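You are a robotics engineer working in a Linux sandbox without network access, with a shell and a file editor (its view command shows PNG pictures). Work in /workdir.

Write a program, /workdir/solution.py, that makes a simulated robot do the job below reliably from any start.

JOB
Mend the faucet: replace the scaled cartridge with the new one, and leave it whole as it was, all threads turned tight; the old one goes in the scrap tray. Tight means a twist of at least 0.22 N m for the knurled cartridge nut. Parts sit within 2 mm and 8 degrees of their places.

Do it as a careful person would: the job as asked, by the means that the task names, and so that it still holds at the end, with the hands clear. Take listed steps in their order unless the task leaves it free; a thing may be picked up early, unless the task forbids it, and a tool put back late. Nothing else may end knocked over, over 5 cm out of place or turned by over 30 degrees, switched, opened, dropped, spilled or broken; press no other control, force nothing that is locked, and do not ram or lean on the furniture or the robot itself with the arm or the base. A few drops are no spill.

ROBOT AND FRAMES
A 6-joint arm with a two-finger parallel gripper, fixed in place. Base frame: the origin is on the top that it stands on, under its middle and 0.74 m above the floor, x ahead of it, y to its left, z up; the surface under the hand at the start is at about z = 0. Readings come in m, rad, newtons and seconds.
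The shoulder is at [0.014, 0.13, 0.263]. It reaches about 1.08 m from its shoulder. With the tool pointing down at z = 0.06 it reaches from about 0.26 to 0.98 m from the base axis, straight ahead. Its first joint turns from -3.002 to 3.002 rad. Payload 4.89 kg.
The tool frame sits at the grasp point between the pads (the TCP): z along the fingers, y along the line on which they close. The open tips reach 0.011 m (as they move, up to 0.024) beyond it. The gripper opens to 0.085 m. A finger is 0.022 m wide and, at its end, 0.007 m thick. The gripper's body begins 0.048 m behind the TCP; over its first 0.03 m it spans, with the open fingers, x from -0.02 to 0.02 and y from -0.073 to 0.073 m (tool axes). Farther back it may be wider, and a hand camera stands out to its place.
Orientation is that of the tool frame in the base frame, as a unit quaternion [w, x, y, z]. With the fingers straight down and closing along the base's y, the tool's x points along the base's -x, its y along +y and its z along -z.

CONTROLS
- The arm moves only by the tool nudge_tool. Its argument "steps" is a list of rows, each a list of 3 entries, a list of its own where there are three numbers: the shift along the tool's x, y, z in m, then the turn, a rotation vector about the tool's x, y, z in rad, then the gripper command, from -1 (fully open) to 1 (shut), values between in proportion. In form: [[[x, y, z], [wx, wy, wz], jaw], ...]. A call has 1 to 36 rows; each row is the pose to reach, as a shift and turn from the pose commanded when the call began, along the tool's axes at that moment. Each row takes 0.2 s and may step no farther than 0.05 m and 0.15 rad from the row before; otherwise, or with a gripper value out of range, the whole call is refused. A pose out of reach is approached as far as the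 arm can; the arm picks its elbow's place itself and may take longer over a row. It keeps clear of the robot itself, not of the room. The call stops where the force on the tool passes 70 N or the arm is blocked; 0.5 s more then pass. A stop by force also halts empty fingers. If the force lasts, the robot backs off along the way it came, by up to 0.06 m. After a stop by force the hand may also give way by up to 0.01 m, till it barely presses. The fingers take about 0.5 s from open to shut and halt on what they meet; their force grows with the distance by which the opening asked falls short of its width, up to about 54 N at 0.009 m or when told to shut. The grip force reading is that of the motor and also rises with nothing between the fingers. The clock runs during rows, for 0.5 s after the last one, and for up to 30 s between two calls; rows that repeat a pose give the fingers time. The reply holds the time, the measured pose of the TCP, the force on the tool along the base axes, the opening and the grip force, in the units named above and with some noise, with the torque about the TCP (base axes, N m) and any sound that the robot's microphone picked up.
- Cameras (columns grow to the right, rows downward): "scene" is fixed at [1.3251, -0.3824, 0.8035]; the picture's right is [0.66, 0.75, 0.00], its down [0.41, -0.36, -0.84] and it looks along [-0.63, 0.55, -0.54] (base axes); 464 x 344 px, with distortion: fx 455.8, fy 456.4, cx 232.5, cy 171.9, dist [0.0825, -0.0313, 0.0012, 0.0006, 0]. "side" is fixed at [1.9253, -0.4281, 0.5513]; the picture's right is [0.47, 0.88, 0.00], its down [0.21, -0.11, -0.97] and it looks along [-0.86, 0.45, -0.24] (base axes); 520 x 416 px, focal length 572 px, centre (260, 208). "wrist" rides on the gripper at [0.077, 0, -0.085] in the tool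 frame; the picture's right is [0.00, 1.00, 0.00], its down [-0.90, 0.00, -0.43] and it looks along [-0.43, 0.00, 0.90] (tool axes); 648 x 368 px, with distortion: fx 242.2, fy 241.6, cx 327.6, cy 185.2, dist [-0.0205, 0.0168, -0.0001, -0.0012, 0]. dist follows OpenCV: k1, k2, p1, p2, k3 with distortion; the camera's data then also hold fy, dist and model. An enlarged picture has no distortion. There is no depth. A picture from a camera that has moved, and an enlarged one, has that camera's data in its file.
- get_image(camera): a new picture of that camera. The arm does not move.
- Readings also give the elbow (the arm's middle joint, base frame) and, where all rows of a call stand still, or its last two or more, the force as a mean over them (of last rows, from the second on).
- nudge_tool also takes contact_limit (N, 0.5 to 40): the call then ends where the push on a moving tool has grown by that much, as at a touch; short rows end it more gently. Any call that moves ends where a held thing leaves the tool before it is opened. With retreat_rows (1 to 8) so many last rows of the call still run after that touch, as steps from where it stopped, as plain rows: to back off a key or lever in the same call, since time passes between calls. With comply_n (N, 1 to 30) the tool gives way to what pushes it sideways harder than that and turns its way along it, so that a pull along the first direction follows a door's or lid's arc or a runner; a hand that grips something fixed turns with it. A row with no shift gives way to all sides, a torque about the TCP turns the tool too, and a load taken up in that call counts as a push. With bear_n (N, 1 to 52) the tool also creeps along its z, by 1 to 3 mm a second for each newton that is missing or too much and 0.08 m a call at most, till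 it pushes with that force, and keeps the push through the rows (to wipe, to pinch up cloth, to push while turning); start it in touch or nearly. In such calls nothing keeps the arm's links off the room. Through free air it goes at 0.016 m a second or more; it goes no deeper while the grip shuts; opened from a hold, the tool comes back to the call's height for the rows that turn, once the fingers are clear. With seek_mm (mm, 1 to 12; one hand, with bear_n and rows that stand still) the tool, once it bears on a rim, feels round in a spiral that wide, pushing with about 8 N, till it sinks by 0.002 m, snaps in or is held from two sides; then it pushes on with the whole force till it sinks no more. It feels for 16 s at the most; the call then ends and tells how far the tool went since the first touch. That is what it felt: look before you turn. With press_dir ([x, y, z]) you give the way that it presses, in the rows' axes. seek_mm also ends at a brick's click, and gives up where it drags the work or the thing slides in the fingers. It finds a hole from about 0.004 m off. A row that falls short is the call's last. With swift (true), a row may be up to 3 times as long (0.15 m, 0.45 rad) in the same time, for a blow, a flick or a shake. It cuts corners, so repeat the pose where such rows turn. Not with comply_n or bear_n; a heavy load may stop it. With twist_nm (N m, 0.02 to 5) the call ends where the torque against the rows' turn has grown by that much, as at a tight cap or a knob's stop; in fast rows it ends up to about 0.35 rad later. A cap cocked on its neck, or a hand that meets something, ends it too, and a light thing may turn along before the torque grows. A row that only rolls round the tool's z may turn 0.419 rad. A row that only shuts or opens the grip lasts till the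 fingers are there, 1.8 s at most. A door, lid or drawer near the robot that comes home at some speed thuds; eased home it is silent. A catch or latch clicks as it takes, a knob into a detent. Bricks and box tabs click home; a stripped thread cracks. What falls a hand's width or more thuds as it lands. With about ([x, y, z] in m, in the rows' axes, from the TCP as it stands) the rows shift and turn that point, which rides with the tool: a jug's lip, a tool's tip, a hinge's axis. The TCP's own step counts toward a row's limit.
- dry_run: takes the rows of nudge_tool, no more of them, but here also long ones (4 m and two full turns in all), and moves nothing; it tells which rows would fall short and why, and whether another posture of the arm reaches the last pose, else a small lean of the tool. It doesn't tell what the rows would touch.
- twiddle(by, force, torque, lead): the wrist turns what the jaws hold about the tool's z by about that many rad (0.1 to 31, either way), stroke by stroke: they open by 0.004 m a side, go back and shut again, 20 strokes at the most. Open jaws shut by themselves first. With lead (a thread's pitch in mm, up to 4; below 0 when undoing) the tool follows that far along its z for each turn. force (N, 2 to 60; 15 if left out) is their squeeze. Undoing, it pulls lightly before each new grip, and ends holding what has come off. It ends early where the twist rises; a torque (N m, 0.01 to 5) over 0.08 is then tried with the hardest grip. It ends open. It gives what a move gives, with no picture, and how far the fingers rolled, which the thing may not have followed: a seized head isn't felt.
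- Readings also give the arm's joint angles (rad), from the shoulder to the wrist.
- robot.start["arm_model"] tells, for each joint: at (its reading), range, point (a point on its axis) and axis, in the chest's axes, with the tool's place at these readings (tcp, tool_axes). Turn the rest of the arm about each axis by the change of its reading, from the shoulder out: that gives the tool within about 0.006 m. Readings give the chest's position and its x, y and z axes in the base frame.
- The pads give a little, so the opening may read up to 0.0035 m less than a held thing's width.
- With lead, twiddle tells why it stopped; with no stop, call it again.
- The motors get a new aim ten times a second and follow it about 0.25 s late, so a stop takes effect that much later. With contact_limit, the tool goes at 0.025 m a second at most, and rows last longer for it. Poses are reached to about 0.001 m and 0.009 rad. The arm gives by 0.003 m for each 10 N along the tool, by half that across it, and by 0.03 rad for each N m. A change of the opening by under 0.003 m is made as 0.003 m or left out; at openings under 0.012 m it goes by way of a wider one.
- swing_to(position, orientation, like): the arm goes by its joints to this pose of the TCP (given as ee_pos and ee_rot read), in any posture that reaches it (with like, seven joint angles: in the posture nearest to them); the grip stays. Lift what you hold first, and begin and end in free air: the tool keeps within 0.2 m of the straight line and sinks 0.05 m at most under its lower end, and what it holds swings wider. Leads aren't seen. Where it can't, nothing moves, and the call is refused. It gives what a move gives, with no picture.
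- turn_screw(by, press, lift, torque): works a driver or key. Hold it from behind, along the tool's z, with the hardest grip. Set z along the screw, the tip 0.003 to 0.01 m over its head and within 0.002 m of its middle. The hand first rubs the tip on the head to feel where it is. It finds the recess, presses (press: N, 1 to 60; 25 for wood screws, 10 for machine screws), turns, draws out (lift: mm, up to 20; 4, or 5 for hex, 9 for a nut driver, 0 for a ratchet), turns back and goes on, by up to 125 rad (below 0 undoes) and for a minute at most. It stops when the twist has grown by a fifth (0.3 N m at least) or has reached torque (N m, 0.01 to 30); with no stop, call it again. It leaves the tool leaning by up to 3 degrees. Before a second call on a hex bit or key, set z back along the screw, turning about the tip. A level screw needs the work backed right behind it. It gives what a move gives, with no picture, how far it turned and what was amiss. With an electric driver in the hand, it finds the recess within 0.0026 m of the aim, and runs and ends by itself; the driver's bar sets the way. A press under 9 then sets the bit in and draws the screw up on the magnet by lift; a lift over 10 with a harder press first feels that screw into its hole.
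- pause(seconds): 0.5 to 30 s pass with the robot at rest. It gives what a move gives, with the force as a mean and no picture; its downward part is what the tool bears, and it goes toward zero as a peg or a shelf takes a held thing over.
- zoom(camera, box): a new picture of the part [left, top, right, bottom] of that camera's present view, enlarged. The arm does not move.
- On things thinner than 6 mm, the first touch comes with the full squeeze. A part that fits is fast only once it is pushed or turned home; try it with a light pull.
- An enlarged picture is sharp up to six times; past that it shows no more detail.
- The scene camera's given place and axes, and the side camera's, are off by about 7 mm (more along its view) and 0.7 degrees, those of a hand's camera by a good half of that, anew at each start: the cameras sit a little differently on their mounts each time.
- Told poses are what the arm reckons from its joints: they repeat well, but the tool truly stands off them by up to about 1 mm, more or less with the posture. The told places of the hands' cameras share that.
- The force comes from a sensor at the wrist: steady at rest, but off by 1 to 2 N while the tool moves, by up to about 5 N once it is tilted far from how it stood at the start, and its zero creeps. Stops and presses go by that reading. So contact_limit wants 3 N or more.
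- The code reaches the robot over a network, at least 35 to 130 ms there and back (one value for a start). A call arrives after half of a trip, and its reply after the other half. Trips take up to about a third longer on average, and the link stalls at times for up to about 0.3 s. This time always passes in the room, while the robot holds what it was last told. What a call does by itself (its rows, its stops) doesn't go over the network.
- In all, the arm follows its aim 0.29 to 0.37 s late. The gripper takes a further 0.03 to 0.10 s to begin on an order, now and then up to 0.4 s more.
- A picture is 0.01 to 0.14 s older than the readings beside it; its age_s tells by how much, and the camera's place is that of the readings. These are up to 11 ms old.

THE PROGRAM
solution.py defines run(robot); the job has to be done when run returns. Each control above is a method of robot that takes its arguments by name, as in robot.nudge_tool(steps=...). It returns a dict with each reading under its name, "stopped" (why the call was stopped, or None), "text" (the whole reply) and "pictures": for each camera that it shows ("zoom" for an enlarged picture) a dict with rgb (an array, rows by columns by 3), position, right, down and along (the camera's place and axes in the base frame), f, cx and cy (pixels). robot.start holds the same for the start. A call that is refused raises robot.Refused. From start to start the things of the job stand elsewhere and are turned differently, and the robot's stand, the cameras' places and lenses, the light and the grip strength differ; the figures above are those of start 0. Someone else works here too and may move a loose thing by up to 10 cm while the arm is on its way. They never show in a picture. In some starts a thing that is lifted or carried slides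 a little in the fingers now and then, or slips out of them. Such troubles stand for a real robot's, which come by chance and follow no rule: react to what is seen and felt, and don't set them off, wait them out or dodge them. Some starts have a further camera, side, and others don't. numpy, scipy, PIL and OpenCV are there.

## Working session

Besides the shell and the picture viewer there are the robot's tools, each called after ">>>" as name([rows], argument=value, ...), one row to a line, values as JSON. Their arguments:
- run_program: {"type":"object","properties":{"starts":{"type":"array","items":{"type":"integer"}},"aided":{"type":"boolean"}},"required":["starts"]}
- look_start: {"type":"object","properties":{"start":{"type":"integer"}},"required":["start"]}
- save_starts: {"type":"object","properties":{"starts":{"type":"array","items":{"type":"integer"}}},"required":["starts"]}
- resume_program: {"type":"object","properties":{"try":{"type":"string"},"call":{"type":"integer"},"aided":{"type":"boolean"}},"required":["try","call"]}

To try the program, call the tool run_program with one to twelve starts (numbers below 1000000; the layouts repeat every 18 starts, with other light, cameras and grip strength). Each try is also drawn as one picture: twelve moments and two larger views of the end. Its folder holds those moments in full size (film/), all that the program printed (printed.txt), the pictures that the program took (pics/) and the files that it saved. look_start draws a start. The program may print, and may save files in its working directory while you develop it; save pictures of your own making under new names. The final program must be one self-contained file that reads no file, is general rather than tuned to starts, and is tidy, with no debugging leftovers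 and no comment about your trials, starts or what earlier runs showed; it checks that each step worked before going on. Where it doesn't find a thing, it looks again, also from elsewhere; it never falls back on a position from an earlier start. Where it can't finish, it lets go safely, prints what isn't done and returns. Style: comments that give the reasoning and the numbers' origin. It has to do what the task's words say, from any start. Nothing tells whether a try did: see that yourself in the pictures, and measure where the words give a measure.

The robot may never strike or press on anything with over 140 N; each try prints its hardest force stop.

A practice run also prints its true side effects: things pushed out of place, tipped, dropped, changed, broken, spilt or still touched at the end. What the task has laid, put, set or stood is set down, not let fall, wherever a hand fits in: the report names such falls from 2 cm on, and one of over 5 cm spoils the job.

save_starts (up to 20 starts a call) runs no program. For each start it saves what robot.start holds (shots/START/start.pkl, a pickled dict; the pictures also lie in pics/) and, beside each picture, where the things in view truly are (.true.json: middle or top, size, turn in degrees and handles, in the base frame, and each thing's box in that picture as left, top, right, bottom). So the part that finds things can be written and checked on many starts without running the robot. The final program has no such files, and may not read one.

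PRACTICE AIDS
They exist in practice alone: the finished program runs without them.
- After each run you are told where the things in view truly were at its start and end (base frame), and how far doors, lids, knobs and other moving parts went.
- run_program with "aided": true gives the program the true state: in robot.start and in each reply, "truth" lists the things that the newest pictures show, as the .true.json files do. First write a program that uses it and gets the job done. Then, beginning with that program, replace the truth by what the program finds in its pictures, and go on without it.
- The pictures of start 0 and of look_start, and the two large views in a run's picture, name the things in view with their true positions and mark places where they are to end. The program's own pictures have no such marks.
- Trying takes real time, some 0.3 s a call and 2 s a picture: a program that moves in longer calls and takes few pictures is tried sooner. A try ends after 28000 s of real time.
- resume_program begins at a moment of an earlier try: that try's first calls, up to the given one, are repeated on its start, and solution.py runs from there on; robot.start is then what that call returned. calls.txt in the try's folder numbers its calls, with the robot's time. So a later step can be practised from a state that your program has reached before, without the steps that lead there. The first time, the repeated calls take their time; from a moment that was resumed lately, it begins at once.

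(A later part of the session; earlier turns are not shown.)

```bash
cd /workdir && for s in 1 8 2; do echo "--- start $s"; awk '/== fit lever/{f=1} f{print} /check_scrap/{if(f) exit}' runs/020_start$s/log.txt | sed -E 's/ ln=[-0-9]+//' | grep -v -E "  pic |standing|propose|anyhow|plate |tray " | cut -c1-200 | awk '/HAND/{g=1} g{print; n++} /ONFAUCET|SETBACK/{g=0}' | head -50; done
```

```text
--- start 1
[485] HAND lever 0.77 slide (0.7 -0.1 0.4) rot (-0.2 2.1 4.6) 2.0 ERR (-0.4 0.4 0.4) 1.3 truetilt=2
[485]   faucet polish 0.64 moved (-0.1 0.1 0.0)
[488]     p=(472.4 239.8 200.4) az=84 q7=1.93 F=(0.2 -0.3 -0.5) T=(0.05 0.03 -0.01) gap=41.6
[491]     p=(471.5 240.5 158.4) az=84 q7=1.93 F=(-0.5 0.2 -1.0) T=(0.05 0.00 0.00) gap=41.6 TOUCH
[492]     p=(471.7 240.8 150.3) az=84 q7=1.93 F=(-0.2 0.2 1.3) T=(0.02 -0.05 0.00) gap=41.6 TOUCH
[492] == push_home lever
[493]     p=(471.7 240.9 150.2) az=84 q7=1.93 F=(-1.4 -0.1 5.7) T=(-0.01 -0.01 0.01) gap=41.6
[494]     p=(471.8 240.9 150.2) az=84 q7=1.93 F=(-3.1 -0.6 11.1) T=(-0.03 0.00 0.02) gap=41.6
[495]     p=(471.8 240.9 150.1) az=84 q7=1.93 F=(-3.3 1.4 15.6) T=(0.01 0.04 0.02) gap=41.6
[496]     p=(471.8 241.0 150.1) az=84 q7=1.93 F=(-5.9 -1.4 21.3) T=(-0.07 0.10 0.04) gap=41.6
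[498]     p=(471.7 241.0 150.2) az=84 q7=1.93 F=(0.1 0.0 0.5) T=(0.00 -0.01 0.01) gap=56.4
[499]     p=(471.3 240.6 187.5) az=84 q7=1.91 F=(0.5 -0.4 -0.6) T=(0.05 0.08 0.01) gap=56.4
[500]     p=(471.3 240.6 187.4) az=84 q7=1.91 F=(0.6 -0.5 -0.4) T=(0.07 0.09 0.00) gap=22.4
[502]     p=(471.3 240.3 168.4) az=84 q7=1.91 F=(0.8 -0.3 0.8) T=(0.05 0.11 0.01) gap=22.4 TOUCH
[504]     p=(471.3 240.3 168.3) az=84 q7=1.91 F=(-0.4 -0.4 5.5) T=(0.01 0.16 0.02) gap=22.4
[504]     p=(471.4 240.3 168.2) az=84 q7=1.91 F=(-1.4 -0.9 10.8) T=(-0.01 0.25 0.02) gap=22.4
[505]     p=(471.5 240.3 168.1) az=84 q7=1.91 F=(-2.9 -1.6 15.7) T=(0.03 0.28 0.03) gap=22.8
[506]     p=(471.6 240.3 168.1) az=84 q7=1.91 F=(-4.0 -2.1 21.1) T=(0.02 0.34 0.04) gap=22.8
[508]     p=(471.8 240.4 168.1) az=84 q7=1.91 F=(-6.1 -2.2 26.4) T=(-0.02 0.28 0.05) gap=20.7
[509]     p=(471.8 240.5 167.9) az=84 q7=1.91 F=(-7.1 -2.5 31.7) T=(-0.06 0.36 0.06) gap=20.7
[510]     p=(471.9 240.4 167.9) az=84 q7=1.91 F=(-7.7 -0.4 36.0) T=(0.00 0.35 0.05) gap=21.3
[511]     p=(472.1 240.5 167.8) az=84 q7=1.91 F=(-9.6 -3.1 41.6) T=(-0.07 0.44 0.07) gap=21.3
[512]     p=(472.1 240.6 167.0) az=85 q7=1.91 F=(-7.3 -1.7 42.7) T=(-0.08 0.33 0.11) gap=21.3 heard: snap
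[513]     p=(471.4 239.7 199.7) az=84 q7=1.91 F=(0.2 0.0 -0.6) T=(-0.01 0.03 0.01) gap=23.2 heard: pop stopped in row 3: the held thing left the tool; the commanded pose is now the measured one
[513] !! SETBACK in rows the part slipped out of the fingers
[527] HAND lever 0.73 slide (0.9 -0.1 0.0) rot (0.0 -0.0 0.2) 0.1 ERR (-0.0 -0.5 0.3) -0.2 truetilt=0
[527]   faucet polish 0.66 moved (-0.1 0.1 0.0)
[530]     p=(471.9 238.9 199.7) az=80 q7=1.99 F=(0.3 0.2 -1.1) T=(-0.03 0.03 0.02) gap=42.0
[533]     p=(472.1 239.3 159.3) az=80 q7=1.99 F=(0.5 -0.2 0.3) T=(0.11 0.12 0.01) gap=42.0 TOUCH
[534]     p=(471.9 239.7 158.1) az=80 q7=1.99 F=(-0.5 1.9 -1.6) T=(0.05 0.00 0.01) gap=42.0 TOUCH
[534] SEEK
[542]     p=(471.5 240.1 151.0) az=80 q7=2.00 F=(1.5 0.3 0.0) T=(0.04 0.02 0.00) gap=42.0 the tool went since the first touch: [-0.0005, 0.0003, 0.0002] stopped in row 2: it sank and bears again, or i
[543]     p=(471.6 240.2 151.0) az=80 q7=2.00 F=(0.7 0.1 0.3) T=(0.03 0.05 0.01) gap=42.0 TOUCH
[543] == push_home lever
[544]     p=(471.7 240.2 150.8) az=80 q7=2.00 F=(0.0 -0.3 4.8) T=(0.03 0.15 0.01) gap=42.0
[545]     p=(471.9 240.3 150.7) az=80 q7=2.00 F=(-1.7 -0.9 10.1) T=(0.01 0.25 0.02) gap=42.0
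[546]     p=(471.9 240.3 150.7) az=80 q7=2.00 F=(-3.6 -1.1 16.0) T=(-0.03 0.26 0.03) gap=42.0
[547]     p=(471.9 240.3 150.6) az=80 q7=2.00 F=(-4.8 -1.7 20.9) T=(-0.03 0.33 0.04) gap=42.0
[548]     p=(471.9 240.3 150.9) az=80 q7=2.00 F=(0.4 0.0 -0.2) T=(0.02 0.04 0.01) gap=56.8
[550]     p=(472.1 240.4 186.9) az=80 q7=2.00 F=(0.6 0.4 -0.4) T=(-0.06 0.09 0.01) gap=56.8
[551]     p=(472.1 240.4 186.9) az=80 q7=2.00 F=(0.4 0.1 -0.7) T=(-0.02 0.06 0.01) gap=21.7
[553]     p=(471.6 239.8 168.7) az=80 q7=2.00 F=(0.3 0.3 0.9) T=(-0.06 0.01 0.01) gap=21.7 TOUCH
[554]     p=(471.7 239.8 168.6) az=80 q7=2.00 F=(-1.1 -0.5 5.4) T=(0.03 -0.01 0.01) gap=21.7
[555]     p=(471.7 239.8 168.6) az=80 q7=2.00 F=(-1.9 -0.8 10.6) T=(-0.01 0.17 0.02) gap=21.7
[556]     p=(471.8 239.8 168.5) az=80 q7=2.00 F=(-3.7 -1.3 15.9) T=(-0.02 0.14 0.03) gap=22.0
[557]     p=(471.9 239.8 168.4) az=80 q7=1.99 F=(-4.8 -1.6 21.2) T=(-0.04 0.23 0.04) gap=22.0
[558]     p=(472.0 239.8 168.3) az=80 q7=1.99 F=(-6.0 -2.0 26.2) T=(-0.06 0.29 0.05) gap=22.4
[559]     p=(472.2 239.6 168.1) az=80 q7=1.99 F=(-7.3 -2.5 31.4) T=(-0.03 0.32 0.06) gap=22.4
[560]     p=(472.1 239.7 168.0) az=80 q7=1.99 F=(-6.7 -4.1 36.2) T=(-0.06 0.33 0.06) gap=22.4
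[561]     p=(472.1 239.7 167.9) az=80 q7=2.00 F=(-7.4 -4.3 38.6) T=(-0.10 0.29 0.06) gap=22.4
--- start 8
[514] HAND lever 0.84 slide (-0.3 0.3 0.0) rot (0.0 0.0 0.5) 0.1 ERR (-0.2 0.1 -0.2) -1.2 truetilt=0
[514]   faucet polish 0.49 moved (-0.1 0.0 0.0)
[517]     p=(397.0 253.6 199.8) az=132 q7=1.16 F=(-0.6 0.0 -0.5) T=(0.01 -0.08 -0.01) gap=42.1
[520]     p=(396.5 254.2 159.3) az=132 q7=1.16 F=(-0.5 0.4 -0.3) T=(-0.03 -0.05 0.01) gap=42.1 TOUCH
[521]     p=(396.9 254.2 150.9) az=132 q7=1.16 F=(-1.3 0.9 1.4) T=(-0.16 -0.06 0.01) gap=42.1 TOUCH
[521] == push_home lever
[522]     p=(396.9 254.2 150.8) az=132 q7=1.16 F=(-4.4 2.1 6.7) T=(-0.11 0.02 0.01) gap=42.1
[523]     p=(397.0 254.3 150.7) az=132 q7=1.16 F=(-6.1 1.6 11.8) T=(-0.10 0.01 0.01) gap=42.1
[524]     p=(397.1 254.3 150.7) az=132 q7=1.16 F=(-7.4 1.2 17.4) T=(-0.13 0.05 0.00) gap=42.1
[525]     p=(397.1 254.3 150.5) az=132 q7=1.16 F=(-7.2 2.6 22.6) T=(-0.04 0.09 -0.01) gap=42.1
[527]     p=(396.9 254.2 150.9) az=132 q7=1.16 F=(0.1 0.3 0.5) T=(-0.04 0.02 0.00) gap=55.9
[528]     p=(398.2 253.8 187.2) az=132 q7=1.16 F=(-0.5 0.2 -0.1) T=(-0.01 -0.06 -0.01) gap=55.9
[529]     p=(398.2 253.8 187.1) az=132 q7=1.16 F=(-0.4 0.5 -0.2) T=(-0.06 -0.05 0.01) gap=21.9
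[531]     p=(398.4 253.9 168.4) az=132 q7=1.16 F=(-0.1 0.2 2.7) T=(-0.01 -0.02 0.01) gap=21.9 TOUCH
[532]     p=(398.4 254.0 168.4) az=132 q7=1.16 F=(-1.0 -0.3 6.3) T=(-0.01 0.00 0.00) gap=21.9
[533]     p=(398.5 254.0 168.3) az=132 q7=1.16 F=(-2.0 -0.8 10.7) T=(0.01 0.01 0.01) gap=21.9
[534]     p=(398.5 253.9 168.2) az=132 q7=1.16 F=(-2.3 1.0 17.0) T=(-0.03 0.08 0.01) gap=21.9
[535]     p=(398.6 253.9 168.0) az=132 q7=1.16 F=(-3.4 0.6 22.0) T=(0.04 0.08 0.01) gap=22.4
[536]     p=(398.6 254.0 167.2) az=132 q7=1.16 F=(-5.1 1.6 25.7) T=(-0.16 0.21 -0.01) gap=22.7 heard: snap
[537]     p=(397.6 253.5 200.2) az=132 q7=1.16 F=(-0.2 0.4 -0.5) T=(-0.05 -0.01 -0.01) gap=21.9
[537] ONFAUCET lever 0.81 off seat (-0.1 0.1 0.3) (397.2 254.4 124.3) az=-48.3 tilt=0.3 ERR (0.3 0.2 0.3) -0.3 truetilt=0
--- start 2
[447] HAND lever 0.83 slide (-0.4 -0.1 0.8) rot (0.1 -0.0 0.1) 0.1 ERR (0.7 -1.1 0.0) -1.1 truetilt=0
[447]   faucet polish 0.70 moved (-0.0 -0.0 0.0)
[450]     p=(364.9 150.5 200.4) az=113 q7=1.23 F=(0.6 -0.5 -0.3) T=(0.09 0.09 0.01) gap=42.0
[453]     p=(364.5 150.5 159.0) az=113 q7=1.23 F=(0.5 -0.3 -0.9) T=(0.05 0.08 0.02) gap=42.0 TOUCH
[454]     p=(364.6 150.6 158.4) az=113 q7=1.23 F=(0.5 0.8 -0.3) T=(-0.04 0.11 0.01) gap=42.0 TOUCH
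[454] SEEK
[461]     p=(364.2 150.2 150.7) az=112 q7=1.24 F=(0.1 2.5 0.7) T=(0.03 0.06 0.01) gap=42.0 the tool went since the first touch: [-0.0001, -0.0002, -0.0005] stopped in row 2: it sank and bears again, o
[462]     p=(364.2 150.2 150.8) az=112 q7=1.24 F=(0.6 0.7 0.4) T=(0.00 0.05 0.01) gap=42.0 TOUCH
[462] == push_home lever
[463]     p=(364.2 150.2 150.6) az=112 q7=1.24 F=(-3.0 5.1 6.5) T=(0.01 0.13 0.00) gap=42.0
[464]     p=(364.3 150.2 150.5) az=112 q7=1.24 F=(-4.4 4.8 12.6) T=(0.02 0.20 -0.02) gap=42.0
[465]     p=(364.4 150.2 150.5) az=112 q7=1.24 F=(-5.7 4.7 15.6) T=(-0.02 0.19 -0.02) gap=42.0
[466]     p=(364.3 150.1 150.4) az=112 q7=1.24 F=(-4.5 3.3 21.1) T=(0.03 0.16 -0.01) gap=42.0
[468]     p=(364.3 150.2 150.7) az=112 q7=1.24 F=(0.5 0.1 0.3) T=(-0.01 0.06 0.01) gap=56.0
[469]     p=(365.4 150.1 186.7) az=112 q7=1.24 F=(0.6 0.1 0.0) T=(0.02 0.08 0.01) gap=56.0
[470]     p=(365.4 150.1 186.6) az=112 q7=1.24 F=(0.8 -0.1 0.3) T=(0.04 0.11 0.02) gap=22.0
[472]     p=(365.0 150.4 168.4) az=112 q7=1.25 F=(0.3 0.5 2.0) T=(-0.03 0.07 0.03) gap=22.0 TOUCH
[473]     p=(365.1 150.5 168.4) az=112 q7=1.25 F=(-0.7 -0.2 6.0) T=(0.02 0.12 0.02) gap=22.0
[474]     p=(365.2 150.5 168.3) az=112 q7=1.25 F=(-2.0 -0.2 11.9) T=(0.03 0.23 0.02) gap=22.0
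[475]     p=(365.4 150.5 168.1) az=112 q7=1.25 F=(-3.5 -0.5 18.0) T=(0.03 0.26 0.00) gap=22.4
[476]     p=(365.5 150.4 168.1) az=112 q7=1.25 F=(-5.1 -0.8 23.8) T=(0.04 0.33 0.00) gap=22.8
[478]     p=(365.9 150.6 167.6) az=112 q7=1.25 F=(4.7 1.7 7.3) T=(-0.02 0.07 0.05) gap=15.6
[479]     p=(366.6 150.9 166.6) az=112 q7=1.25 F=(-2.6 1.7 29.6) T=(-0.01 0.35 0.01) gap=20.4 heard: snap
[481]     p=(365.9 150.4 199.5) az=112 q7=1.25 F=(0.8 0.1 -0.5) T=(-0.01 0.11 0.01) gap=22.4
[481] ONFAUCET lever 0.79 off seat (0.2 0.2 0.0) (364.7 151.0 124.0) az=-69.2 tilt=0.4 ERR (0.0 -1.0 0.0) 1.8 truetilt=0
```

```bash
cd /workdir && f(){ grep -v -E "  pic |standing|propose|anyhow|plate |tray " runs/020_start$1/log.txt | sed -E 's/ ln=[-0-9]+//' | awk -v a=$2 -v b=$3 '{t=substr($1,2)+0} t>=a && t<=b' | cut -c1-210; echo; }; f 1 425 470; f 1 513 526; f 1 560 570; f 8 430 470
```

```text
[430]     p=(323.6 240.7 88.0) az=-88 q7=-1.24 F=(0.3 -0.8 -0.1) T=(0.12 0.04 0.01) gap=56.8
[430] CONFIRM lever (323.0 241.4 12.0) az=-89.0 tilt=0.0 ERR (0.0 -0.1 -0.0) 1.0 truetilt=0
[432]     p=(322.8 241.2 87.8) az=-89 q7=-1.23 F=(0.3 -0.7 0.4) T=(0.11 0.05 0.00) gap=56.8
[435]     p=(323.3 241.4 37.1) az=-89 q7=-1.23 F=(0.9 -0.2 -0.4) T=(0.02 0.14 0.01) gap=56.8
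[437]     p=(323.3 241.4 37.4) az=-89 q7=-1.23 F=(0.9 0.1 -0.1) T=(0.00 0.11 0.00) gap=42.0
[438]     p=(323.1 241.1 199.0) az=-89 q7=-1.23 F=(0.5 0.0 -0.1) T=(-0.01 0.10 0.00) gap=0.0 stopped in row 5: the held thing left the tool; the commanded pose is now the measured one
[438] !! SETBACK in rows the part slipped out of the fingers
[438] == recover
[440]     p=(323.1 241.1 198.7) az=-89 q7=-1.23 F=(0.3 -0.1 -0.4) T=(0.01 0.08 0.00) gap=12.0
[440] == fit lever
[442]     p=(471.8 240.1 199.3) az=-100 q7=-1.15 F=(-0.2 -0.6 -0.2) T=(0.07 -0.03 0.00) gap=56.0
[442] ONFAUCET lever 0.29 off seat (0.1 -0.0 0.2) None TRUE (328.0 243.4 12.0) az=-94.0 tilt=0.0 truetilt=0
[442] == search lever
[445]     p=(463.8 251.4 360.2) az=-90 q7=-1.30 F=(0.7 -0.4 -0.4) T=(0.07 0.08 0.00) gap=56.0
[449]     p=(464.6 311.3 359.9) az=90 q7=1.96 F=(0.4 -0.2 -0.2) T=(0.02 0.06 -0.01) gap=56.0
[461]     p=(326.3 343.4 309.8) az=90 q7=2.17 F=(0.6 -0.2 0.3) T=(0.04 0.09 0.01) gap=56.0
[464]     p=(325.9 166.7 309.7) az=90 q7=1.69 F=(0.5 0.4 -0.3) T=(-0.05 0.09 0.00) gap=56.0
[464]   RESTING 0.81
[464] EXAMINE lever (326.1 243.6 21.7) -> (327.7 242.6 12.0) az=-93.2 tilt=0.0 ERR (-0.3 -0.8 -0.0) 0.8 truetilt=0
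[464] == pick lever
[468]     p=(327.5 242.5 200.1) az=87 q7=1.99 F=(-0.3 0.3 -0.1) T=(-0.03 -0.04 0.01) gap=56.0

[513]     p=(471.4 239.7 199.7) az=84 q7=1.91 F=(0.2 0.0 -0.6) T=(-0.01 0.03 0.01) gap=23.2 heard: pop stopped in row 3: the held thing left the tool; the commanded pose is now the measured one
[513] !! SETBACK in rows the part slipped out of the fingers
[513] == recover
[514]     p=(471.5 239.6 199.8) az=84 q7=1.91 F=(0.3 0.0 -0.6) T=(-0.01 0.05 0.01) gap=35.2 heard: snap
[514] == fit lever
[516]     p=(471.5 239.6 199.8) az=80 q7=1.99 F=(0.5 -0.2 -0.4) T=(0.02 0.09 -0.01) gap=56.0
[516] ONFAUCET lever 0.92 off seat (-0.2 0.1 -0.2) (471.1 240.3 123.8) az=-98.9 tilt=0.2 ERR (-0.8 -0.7 -0.2) 1.1 truetilt=0
[516] == take_off lever
[518]     p=(471.5 239.6 199.8) az=80 q7=1.99 F=(0.0 -0.2 -0.6) T=(0.03 0.01 0.00) gap=56.0
[521]     p=(471.3 240.5 149.1) az=80 q7=1.99 F=(0.3 0.1 -0.6) T=(0.00 0.04 0.02) gap=56.0
[523]     p=(471.3 240.4 149.3) az=80 q7=1.99 F=(0.0 -0.7 0.5) T=(0.04 0.00 0.02) gap=42.0 heard: pop
[525]     p=(471.5 240.4 161.0) az=80 q7=1.99 F=(0.3 -0.1 -0.5) T=(0.03 0.03 0.02) gap=42.0

[560]     p=(472.1 239.7 168.0) az=80 q7=1.99 F=(-6.7 -4.1 36.2) T=(-0.06 0.33 0.06) gap=22.4
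[561]     p=(472.1 239.7 167.9) az=80 q7=2.00 F=(-7.4 -4.3 38.6) T=(-0.10 0.29 0.06) gap=22.4
[562]     p=(472.3 239.8 167.0) az=80 q7=1.99 F=(-7.5 -5.4 43.8) T=(-0.02 0.45 0.07) gap=22.8 heard: snap
[564]     p=(471.4 240.2 199.6) az=80 q7=2.00 F=(0.2 -0.6 -0.5) T=(0.08 0.03 0.00) gap=21.7
[564] ONFAUCET lever 0.91 off seat (-0.0 0.0 -0.1) (471.7 240.2 123.9) az=-100.9 tilt=0.1 ERR (-0.3 -0.8 -0.1) -0.9 truetilt=0
[564] == check_scrap
[566]     p=(433.5 312.3 260.1) az=80 q7=2.17 F=(0.5 -0.5 -0.1) T=(0.08 0.04 0.02) gap=21.7
[570]     p=(460.0 473.2 309.9) az=80 q7=2.40 F=(0.4 -0.5 -0.3) T=(0.08 0.04 0.00) gap=21.7

[431]     p=(345.2 239.9 199.8) az=71 q7=2.23 F=(-0.3 0.3 0.0) T=(-0.03 -0.05 -0.01) gap=46.7
[431] HAND sleeve 0.82 slide (1.3 0.3 -0.5) rot (0.1 0.4 -0.0) 0.7 ERR (-0.1 1.1 -0.3) 1.5 truetilt=0
[431]   faucet polish 0.84 moved (0.0 0.1 0.0)
[434]     p=(396.7 252.9 200.3) az=71 q7=2.22 F=(-0.7 0.3 -0.3) T=(-0.04 -0.07 0.00) gap=46.7
[439]     p=(396.6 253.0 116.2) az=71 q7=2.22 F=(-0.5 0.6 0.8) T=(-0.09 -0.02 0.00) gap=46.7 TOUCH
[439] == push_home sleeve
[440]     p=(396.6 253.0 116.1) az=71 q7=2.22 F=(-1.9 0.0 5.8) T=(-0.10 -0.05 0.00) gap=46.7
[441]     p=(396.7 253.0 116.0) az=71 q7=2.22 F=(-3.1 -0.8 11.7) T=(-0.05 0.02 0.01) gap=46.7
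[442]     p=(396.8 253.0 116.0) az=71 q7=2.22 F=(-4.8 -1.3 17.8) T=(-0.08 0.02 0.00) gap=46.7
[443]     p=(396.9 253.3 114.4) az=71 q7=2.22 F=(-4.8 -1.0 19.0) T=(-0.02 0.04 0.02) gap=46.4
[444]     p=(397.1 253.6 112.8) az=71 q7=2.22 F=(-4.8 -1.0 18.9) T=(-0.03 0.07 0.02) gap=46.4
[445]     p=(396.9 253.6 112.7) az=71 q7=2.22 F=(-0.1 0.2 0.2) T=(-0.03 -0.01 0.00) gap=60.5
[447]     p=(397.4 254.6 164.6) az=71 q7=2.23 F=(-0.5 0.5 -0.3) T=(-0.06 -0.06 0.00) gap=60.5
[448]     p=(397.4 254.6 164.5) az=71 q7=2.23 F=(-0.8 0.6 -0.1) T=(-0.09 -0.10 -0.01) gap=22.4
[450]     p=(397.7 254.5 146.5) az=71 q7=2.23 F=(-0.5 0.3 1.2) T=(-0.05 -0.02 0.01) gap=22.4 TOUCH
[451]     p=(397.8 254.5 146.4) az=71 q7=2.23 F=(-1.1 0.0 5.5) T=(-0.06 0.04 0.01) gap=22.4
[452]     p=(397.8 254.3 146.3) az=71 q7=2.22 F=(-1.3 0.9 10.5) T=(-0.02 0.05 0.01) gap=22.4
[452]     p=(397.9 254.7 146.2) az=71 q7=2.23 F=(-2.4 -1.3 16.3) T=(-0.16 0.04 0.01) gap=22.4
[453]     p=(398.1 254.5 146.0) az=71 q7=2.22 F=(-3.5 0.2 21.7) T=(-0.10 0.14 0.01) gap=22.7
[455]     p=(397.6 254.4 145.1) az=71 q7=2.23 F=(-7.6 -2.1 25.2) T=(-0.17 0.08 0.00) gap=19.7 heard: snap
[456]     p=(397.2 254.4 199.1) az=71 q7=2.22 F=(-0.2 0.2 -0.4) T=(-0.03 -0.02 -0.01) gap=21.9 stopped in row 3: the held thing left the tool; the commanded pose is now the measured one
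[456] !! SETBACK in rows the part slipped out of the fingers
[456] == recover
[457]     p=(397.2 254.5 199.5) az=71 q7=2.22 F=(-0.5 0.5 -0.2) T=(-0.07 -0.06 0.00) gap=34.0
[457] == fit sleeve
[459]     p=(397.1 254.0 200.3) az=71 q7=2.22 F=(-0.5 0.5 -0.5) T=(-0.07 -0.06 -0.01) gap=59.9
[459] ONFAUCET sleeve 0.50 off seat (0.1 0.0 -0.7) (396.9 252.6 87.3) az=-48.7 tilt=0.4 ERR (-0.1 -1.4 -1.2) 5.3 truetilt=0
[459] == take_off sleeve
[460]     p=(396.7 252.1 200.4) az=71 q7=2.23 F=(-0.3 0.8 -0.2) T=(-0.11 -0.05 -0.01) gap=59.9
[466]     p=(397.0 252.4 114.3) az=71 q7=2.23 F=(-0.3 0.5 0.7) T=(-0.05 -0.04 0.00) gap=59.9
[467]     p=(396.4 252.5 114.1) az=71 q7=2.22 F=(-3.2 2.3 0.9) T=(-0.09 -0.07 0.02) gap=46.4
[469]     p=(396.4 252.3 126.1) az=71 q7=2.22 F=(-0.2 0.8 -0.2) T=(-0.10 -0.02 0.01) gap=46.4 heard: pop
```

```bash
cd /workdir && grep -n -B2 -A3 twiddle runs/006_start1/solution.py | head -50; grep -h -i -E "twid|twist|rolled" runs/006_start1/printed.txt runs/007_start1/printed.txt runs/00[67]_start1/log.txt 2>/dev/null | cut -c1-400 | head; echo; grep -h -B1 "heard: pop" runs/020_start*/log.txt | cut -c1-130 | head -40
```

```text
72-    t=time.time()
73-    for i in range(4):
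74:        r=a.call('twiddle',by=-6.28,force=30,torque=1.0,lead=-1.5); a.log('twiddle'); print(r['text'][-400:], time.time()-t)
75-        a.sync()
76-        a.look(X(.11),0.08,'side'); a.show(('nut','body'))
77-        if r['finger_gap']<0.041: break
twiddle t=83.8 p=472.2 240.2 118.2 d=0.0 0.1 1.2 az=-99.2 F=0.1 -0.8 0.2 T=0.09 0.06 0.01 gap=0.058 gf=0.0 fingers rolled: -6.283 strokes: 3
fingers rolled: -6.283
twiddle t=119.5 p=471.7 240.0 120.1 d=-0.5 -0.2 1.9 az=-99.8 F=0.0 -0.8 -0.4 T=0.09 0.00 0.00 gap=0.058 gf=0.0 fingers rolled: -6.283 strokes: 3
fingers rolled: -6.283
twiddle t=153.8 p=471.8 240.1 121.8 d=0.1 0.1 1.7 az=-100.0 F=0.5 0.1 -0.8 T=-0.02 0.07 -0.01 gap=0.058 gf=0.0 fingers rolled: -6.283 strokes: 3
fingers rolled: -6.283
twiddle t=172.8 p=471.8 240.3 127.4 d=0.0 0.2 5.6 az=-20.0 F=0.1 -0.1 0.0 T=0.01 0.01 -0.02 gap=0.0388 gf=63.9 fingers rolled: -4.538 strokes: 2 stopped: it has come off its thread and is still held
fingers rolled: -4.538

[42]     p=(472.2 239.2 149.2) az=81 ln=0 q7=1.97 F=(0.5 -0.1 0.1) T=(0.00 0.09 0.01) gap=42.0
[44]     p=(472.0 239.6 160.7) az=81 ln=0 q7=1.97 F=(0.2 -0.6 -1.7) T=(0.08 0.04 -0.01) gap=42.0 heard: pop
--
[70]     p=(471.6 240.1 115.2) az=81 ln=0 q7=1.97 F=(0.4 -0.4 0.3) T=(0.04 0.06 0.00) gap=60.8
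[72]     p=(471.7 240.0 115.4) az=81 ln=0 q7=1.97 F=(0.6 -0.2 0.0) T=(0.01 0.09 0.00) gap=45.6 heard: pop
--
[512]     p=(472.1 240.6 167.0) az=85 ln=0 q7=1.91 F=(-7.3 -1.7 42.7) T=(-0.08 0.33 0.11) gap=21.3 heard: snap
[513]     p=(471.4 239.7 199.7) az=84 ln=0 q7=1.91 F=(0.2 0.0 -0.6) T=(-0.01 0.03 0.01) gap=23.2 heard: pop stopped in row 3: the 
--
[521]     p=(471.3 240.5 149.1) az=80 ln=0 q7=1.99 F=(0.3 0.1 -0.6) T=(0.00 0.04 0.02) gap=56.0
[523]     p=(471.3 240.4 149.3) az=80 ln=0 q7=1.99 F=(0.0 -0.7 0.5) T=(0.04 0.00 0.02) gap=42.0 heard: pop
--
[43]     p=(292.4 -511.4 148.9) az=26 ln=0 q7=1.30 F=(-0.6 -0.4 0.1) T=(0.03 -0.06 0.01) gap=42.0
[45]     p=(292.0 -510.6 160.4) az=26 ln=0 q7=1.30 F=(-0.3 0.1 -1.1) T=(-0.02 -0.04 -0.02) gap=42.0 heard: pop
--
[73]     p=(292.6 -511.5 115.8) az=-4 ln=0 q7=1.82 F=(0.4 -2.8 1.6) T=(0.00 -0.06 0.05) gap=46.3
[74]     p=(292.6 -510.6 127.0) az=-4 ln=0 q7=1.83 F=(0.0 -0.9 -0.5) T=(0.12 0.02 -0.01) gap=46.3 heard: pop
--
[46]     p=(221.6 -486.6 149.5) az=26 ln=0 q7=1.18 F=(0.1 -0.5 0.4) T=(0.10 0.03 -0.03) gap=42.0
[48]     p=(221.4 -486.7 161.6) az=26 ln=0 q7=1.18 F=(-0.1 -0.5 -0.8) T=(0.08 -0.01 -0.03) gap=42.0 heard: pop
--
[75]     p=(221.4 -487.3 115.1) az=85 ln=0 q7=0.14 F=(0.0 0.1 0.6) T=(-0.02 0.00 0.01) gap=46.8
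[77]     p=(221.6 -486.9 126.7) az=85 ln=0 q7=0.14 F=(0.2 -0.5 -0.7) T=(0.09 0.05 -0.01) gap=46.8 heard: pop
--
[43]     p=(363.5 171.1 149.1) az=-122 ln=0 q7=-0.89 F=(-2.7 1.7 1.1) T=(0.07 -0.01 0.00) gap=42.0
[45]     p=(364.1 170.9 160.6) az=-122 ln=0 q7=-0.89 F=(0.2 -0.4 -1.4) T=(0.07 0.03 -0.03) gap=42.0 heard: pop
--
[72]     p=(363.5 170.7 115.3) az=-63 ln=0 q7=-1.93 F=(-0.4 0.0 0.7) T=(0.00 -0.01 0.02) gap=46.8
[73]     p=(363.7 170.9 126.9) az=-63 ln=0 q7=-1.93 F=(-0.4 -0.1 -0.4) T=(0.05 -0.03 0.01) gap=46.8 heard: pop
--
[44]     p=(364.6 151.5 148.8) az=115 ln=0 q7=1.20 F=(-1.0 -3.8 0.5) T=(0.06 0.02 0.01) gap=42.0
[46]     p=(364.6 151.7 160.6) az=115 ln=0 q7=1.20 F=(0.2 0.4 -1.2) T=(-0.02 0.03 0.01) gap=42.0 heard: pop
--
[72]     p=(364.7 151.2 115.0) az=145 ln=0 q7=0.67 F=(-0.1 -0.5 0.7) T=(0.10 -0.01 0.02) gap=59.6
[74]     p=(364.6 151.3 115.1) az=145 ln=0 q7=0.67 F=(0.4 -0.1 0.8) T=(0.04 0.05 0.02) gap=46.4 heard: pop
--
[41]     p=(396.9 253.8 148.9) az=131 ln=0 q7=1.17 F=(-1.6 -2.1 0.8) T=(-0.29 0.18 0.00) gap=42.1
[42]     p=(397.0 254.5 160.9) az=131 ln=0 q7=1.17 F=(0.6 0.0 -1.7) T=(0.01 0.08 0.00) gap=42.1 heard: pop
--
[68]     p=(396.7 253.0 115.4) az=72 ln=0 q7=2.20 F=(-0.1 0.1 0.0) T=(0.00 -0.02 0.01) gap=59.9
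```

```bash
cd /workdir && for s in 12 1; do awk '$2>=286 && $2<=300' runs/020_start$s/calls.txt | tr '\n' ';'; echo; grep -A4 "== tighten" runs/020_start$s/log.txt | cut -c1-130; done
cat > /workdir/solution.py <<'EOF'
import numpy as np
def run(robot):
    def show(n, r):
        ex=[l for l in r['text'].split('\n') if not l.startswith(('time_s','ee_','ft_','finger_gap','grip_force','joint angles','elbow','chest','joints allow'))]
        print(n, round(r['time_s'],1), 'z',r['ee_pos'][2], 'q7',r['joint angles'][-1], r['ft_force'], r['ft_torque'], r['finger_gap'], ex)
    show('start', robot.start)
    for i in range(3):
        r = robot.twiddle(by=28, force=30, torque=0.4, lead=1.5); show('tw', r)
        if r['stopped']: break
    r = robot.twiddle(by=3, force=30, torque=0.4, lead=1.5); show('tw2', r)
    r = robot.nudge_tool(steps=[[[0,0,0],[0,0,0],1]]); show('grip', r)
    out=[]
    for i in range(22):
        r = robot.nudge_tool(steps=[[[0,0,0],[0,0,-0.02],1]]); out.append((r['joint angles'][-1], r['ft_torque'][2]))
    print(out)
EOF
```

```text
184 291.6 s nudge_tool;185 293.2 s nudge_tool;186 296.2 s nudge_tool;187 298.0 s nudge_tool;188 299.0 s nudge_tool;
[261] == tighten
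[262]     p=(292.9 -511.1 121.6) az=-139 ln=0 q7=-2.10 F=(0.1 0.6 0.2) T=(-0.08 0.01 0.00) gap=53.3
[264]     p=(292.3 -510.0 122.6) az=-139 ln=0 q7=-2.10 F=(0.1 0.5 0.0) T=(-0.06 0.01 0.00) gap=53.3
[265]     p=(292.3 -510.0 122.6) az=-139 ln=0 q7=-2.10 F=(0.0 0.6 0.2) T=(-0.08 0.00 -0.01) gap=53.3
[266]     p=(292.4 -510.0 122.6) az=-136 ln=0 q7=-2.15 F=(-0.4 0.6 -0.4) T=(-0.09 -0.06 0.00) gap=53.3
185 289.8 s nudge_tool;186 291.0 s nudge_tool;187 293.9 s nudge_tool;188 295.7 s nudge_tool;189 296.6 s nudge_tool;
[260] == tighten
[261]     p=(469.7 240.1 122.1) az=-39 ln=0 q7=-2.22 F=(0.3 0.0 -0.9) T=(-0.01 0.05 0.00) gap=52.8
[262]     p=(469.7 240.1 122.1) az=-39 ln=0 q7=-2.22 F=(0.6 -0.3 -0.8) T=(0.05 0.10 0.00) gap=52.8
[263]     p=(469.7 240.1 122.1) az=-39 ln=0 q7=-2.22 F=(0.5 -0.3 -0.8) T=(0.03 0.08 0.00) gap=52.8
[264]     p=(470.4 239.9 121.9) az=-43 ln=0 q7=-2.15 F=(0.1 -0.2 -0.6) T=(0.02 0.04 0.01) gap=52.8
```

```bash
cd /workdir && for s in 12 1; do awk '$2>=260 && $2<=268' runs/020_start$s/calls.txt | tr '\n' ';'; echo; done
```

```text
171 261.4 s nudge_tool;172 262.5 s nudge_tool;173 262.6 s dry_run;174 264.0 s nudge_tool;175 265.0 s nudge_tool;176 266.0 s nudge_tool;177 267.8 s nudge_tool;
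173 260.7 s nudge_tool;174 260.8 s dry_run;175 262.1 s nudge_tool;176 263.1 s nudge_tool;177 264.0 s nudge_tool;178 265.8 s nudge_tool;179 266.7 s nudge_tool;
```

>>> resume_program(try="020_start12", call=186, aided=true)

```text
start 12: the program ran to its end; ended at 375 s after 25 calls; force stops 0; side effects: mixer nut is still touched; picture: runs/021_start12/film.png
truly, at the start (base frame, m): mixer faucet body middle [0.322, -0.496, 0.057], turned 116.0 degrees; new cartridge middle [0.188, -0.375, 0.041], turned -43.0 degrees; faucet sleeve middle [0.293, -0.511, 0.105], turned 116.0 degrees; mixer faucet lever middle [0.318, -0.498, 0.137], turned 116.0 degrees; mixer scrap top [0.326, -0.256, 0.016], turned 104.0 degrees; scrap tray middle [0.326, -0.256, 0.023], turned 104.0 degrees; mesh strainer middle [0.45, -0.11, 0.01], turned 81.0 degrees; beige work board middle [0.307, -0.431, 0.006], turned 104.0 degrees
truly, at the end (base frame, m): mixer faucet body middle [0.322, -0.496, 0.057], turned 116.0 degrees; new cartridge middle [0.292, -0.508, 0.107], turned 115.0 degrees; knurled cartridge nut middle [0.293, -0.51, 0.104], turned -44.0 degrees; faucet sleeve middle [0.259, -0.646, 0.029], turned 150.0 degrees; mixer faucet lever middle [0.422, -0.612, 0.025], turned 90.0 degrees; scaled cartridge middle [0.325, -0.254, 0.045], turned 105.0 degrees; mixer scrap top [0.326, -0.256, 0.016], turned 104.0 degrees; beige work board middle [0.308, -0.431, 0.006], turned 104.0 degrees; scrap tray middle [0.326, -0.256, 0.023], turned 104.0 degrees; faucet leaflet middle [-0.043, -0.483, 0.133], turned 85.0 degrees; mesh strainer middle [0.45, -0.11, 0.01], turned 81.0 degrees
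start 296.2 z 0.1191 q7 -2.154 [-0.1, 0.8, -0.6] [-0.12, -0.03, 0.0] 0.0533 []
tw 338.6 z 0.1165 q7 1.333 [-0.8, 0.5, -0.3] [-0.08, -0.13, -0.02] 0.0593 ['mean force: [-0.75, 0.19, -0.33]', 'fingers rolled: 10.001', 'strokes: 5', 'stopped: the twist at the wrist rose to the torque asked for']
tw2 351.6 z 0.1162 q7 1.347 [-0.5, 0.6, -0.8] [-0.07, -0.08, -0.01] 0.0583 ['mean force: [-0.6, 0.67, -0.42]', 'fingers rolled: 0.0', 'strokes: 2', 'stopped: the twist at the wrist rose to the torque asked for']
grip 353.4 z 0.1162 q7 1.346 [-0.8, 1.4, -0.3] [-0.7, -0.24, 0.0] 0.0389 ['mean force: [-0.49, 0.91, 0.73]']
[(1.342, -0.35), (1.33, -0.59), (1.311, -0.67), (1.295, -0.74), (1.267, -0.56), (1.246, -0.65), (1.225, -0.58), (1.208, -0.59), (1.185, -0.55), (1.164, -0.51), (1.147, -0.35), (1.119, -0.39), (1.101, -0.27), (1.079, -0.28), (1.056, -0.19), (1.033, -0.15), (1.019, -0.14), (0.991, -0.09), (0.976, -0.07), (0.949, -0.06), (0.932, -0.05), (0.909, -0.05)]
```

```bash
cd /workdir && cat tools/lib2.py && grep -h -E "HAND (new|lever)" runs/020_start*/log.txt runs/016_start*/log.txt | cut -c1-140; grep -h ONFAUCET runs/020_start8/log.txt | cut -c1-100
```

```text
import sys,time,pickle,glob; sys.path.insert(0,'/workdir/tools')
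from recs import sheet
for f in sorted(glob.glob('/workdir/src/[a-g]_*.py')): exec(compile(open(f).read(),f,'exec'))
np.set_printoptions(precision=2,suppress=True,linewidth=200)
NAMES = {LEVER: 'mixer faucet lever', SLEEVE: 'faucet sleeve', NUT: 'knurled cartridge nut', OLD: 'scaled cartridge', NEW: 'new cartridge'}
def load(run,n):
    r=pickle.load(open(f'/workdir/runs/{run}/v{n:03d}.pkl','rb')); v=View(r['pic'],Pose(*r['seat']),Pose(*r['mount'])); v.truth=r['truth']; v.gap=r['gap']
    if r['pic'].get('dist') is not None: v.mask(fingers(r['gap']),v.tool)
    else: v.blockers.append((fingers(r['gap']),v.tool))
    return v
def truepose(t):
    n=t['name']; a=np.radians(t['yaw']-90); c=np.array(t['centre'])
    if 'body' in n: return Pose(at(c-.0325*unit(a),.012),turn(z=a))
    off={'mixer faucet lever':.0285*unit(a)}.get(n,.0015*unit(a+np.pi/2) if n.endswith('cartridge') else 0*c)
    return Pose(c-off-UP*t['size'][2]/2,turn(z=a))
def draw(v,items,k=1):
    im=cv2.resize(v.rgb*(.55+.45*v.valid[...,None]),None,fx=k,fy=k,interpolation=cv2.INTER_CUBIC).clip(0,255).astype(np.uint8)
    for (s,p),c in zip(items,[(0,255,0),(255,0,0),(255,255,0)]*9):
        for u in v.trace(s,p)[1]:
            if np.abs(u).max()<3000: cv2.circle(im,tuple(np.round(((u+.5)*k-.5)*8).astype(int)),9,c,-1,cv2.LINE_AA,3)
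    return im
def crop(im,v,p,size,k=1):
    u=v.project(p)*k; h=int(size/v.pixel_size(p)/2*k); return cv2.getRectSubPix(im,(2*h,2*h),tuple(map(float,u)))
[220] HAND new cartridge 0.81 slide (1.3 0.0 0.7) rot (-0.1 -0.1 -0.1) 0.1 ERR (-0.2 0.0 -0.5) -0.0 truetilt=0
[485] HAND lever 0.77 slide (0.7 -0.1 0.4) rot (-0.2 2.1 4.6) 2.0 ERR (-0.4 0.4 0.4) 1.3 truetilt=2
[527] HAND lever 0.73 slide (0.9 -0.1 0.0) rot (0.0 -0.0 0.2) 0.1 ERR (-0.0 -0.5 0.3) -0.2 truetilt=0
[222] HAND new cartridge 0.77 slide (-1.0 1.2 0.4) rot (0.1 0.9 -0.9) 0.8 ERR (-0.6 -0.1 -1.2) 0.9 truetilt=1
[672] HAND lever 0.85 slide (-0.7 0.8 0.3) rot (-0.0 -0.1 -0.2) 0.3 ERR (-0.3 -0.0 0.0) 1.2 truetilt=0
[227] HAND new cartridge 0.72 slide (0.2 0.1 0.0) rot (0.0 0.0 -0.2) 0.1 ERR (0.3 -0.2 0.8) 0.1 truetilt=0
[418] HAND lever 0.84 slide (-0.6 -0.1 0.0) rot (0.0 -0.0 -0.5) 0.1 ERR (0.2 0.3 0.6) 0.2 truetilt=0
[297] HAND new cartridge 0.74 slide (0.4 -0.3 0.0) rot (0.0 0.0 0.5) 0.1 ERR (1.0 -0.5 0.3) -0.4 truetilt=0
[492] HAND lever 0.84 slide (0.3 -0.3 0.0) rot (0.0 -0.0 -0.8) 0.1 ERR (-0.0 -0.3 -0.4) 0.1 truetilt=0
[220] HAND new cartridge 0.80 slide (-0.7 -0.2 0.8) rot (-0.2 2.9 -3.9) 3.0 ERR (0.1 -0.5 -0.7) 4.1 truetilt=1
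[447] HAND lever 0.83 slide (-0.4 -0.1 0.8) rot (0.1 -0.0 0.1) 0.1 ERR (0.7 -1.1 0.0) -1.1 truetilt=0
[214] HAND new cartridge 0.79 slide (-1.0 0.3 0.0) rot (0.0 0.0 0.2) 0.2 ERR (-0.2 0.5 -0.6) -0.6 truetilt=1
[514] HAND lever 0.84 slide (-0.3 0.3 0.0) rot (0.0 0.0 0.5) 0.1 ERR (-0.2 0.1 -0.2) -1.2 truetilt=0
[205] HAND new cartridge 0.72 slide (-1.2 0.2 3.9) rot (-0.3 1.6 0.6) 1.5 ERR (0.1 1.8 -3.9) -0.5 truetilt=0
[384] HAND lever 0.88 slide (0.3 0.4 0.7) rot (-0.0 0.3 -0.3) 0.4 ERR (0.4 0.1 -1.0) 0.0 truetilt=0
[692] HAND new cartridge 0.84 slide (0.8 0.0 3.9) rot (-0.2 2.1 0.5) 2.4 ERR (-0.4 0.6 -0.2) -0.9 truetilt=0
[868] HAND lever 0.81 slide (-0.7 -0.2 0.7) rot (-0.1 0.1 0.4) 0.4 ERR (-0.3 -0.3 -1.1) 0.4 truetilt=0
[904] HAND lever 0.80 slide (-0.5 -0.2 0.6) rot (-0.1 0.0 0.4) 0.1 ERR (0.3 0.7 -0.7) 0.3 truetilt=0
[34] ONFAUCET lever 0.90 off seat (-0.1 -0.0 0.1) (397.1 254.0 124.1) az=-47.5 tilt=0.4 ERR (0.2 0.8
[61] ONFAUCET sleeve 0.63 off seat (0.0 -0.1 0.6) (396.7 252.7 88.6) az=-48.0 tilt=1.8 ERR (-0.3 -1.
[92] ONFAUCET cartridge nut 0.88 off seat (0.1 0.1 -0.1) (397.2 254.2 92.9) az=-48.5 tilt=0.3 ERR (0
[174] ONFAUCET scaled cartridge 0.77 off seat (0.2 -0.2 0.1) (397.1 254.0 78.1) az=-48.4 tilt=0.2 ER
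[224] ONFAUCET new cartridge 0.79 off seat (-0.1 -0.1 0.9) (397.0 254.0 78.9) az=-48.6 tilt=0.5 ERR 
[411] ONFAUCET cartridge nut 0.85 off seat (0.1 -0.2 -0.5) (396.8 254.3 92.5) az=-48.7 tilt=0.2 ERR 
[459] ONFAUCET sleeve 0.50 off seat (0.1 0.0 -0.7) (396.9 252.6 87.3) az=-48.7 tilt=0.4 ERR (-0.1 -1
[495] ONFAUCET sleeve 0.49 off seat (0.2 -0.1 -0.5) (397.1 252.9 87.5) az=-48.6 tilt=0.3 ERR (0.1 -1
[537] ONFAUCET lever 0.81 off seat (-0.1 0.1 0.3) (397.2 254.4 124.3) az=-48.3 tilt=0.3 ERR (0.3 0.2
```

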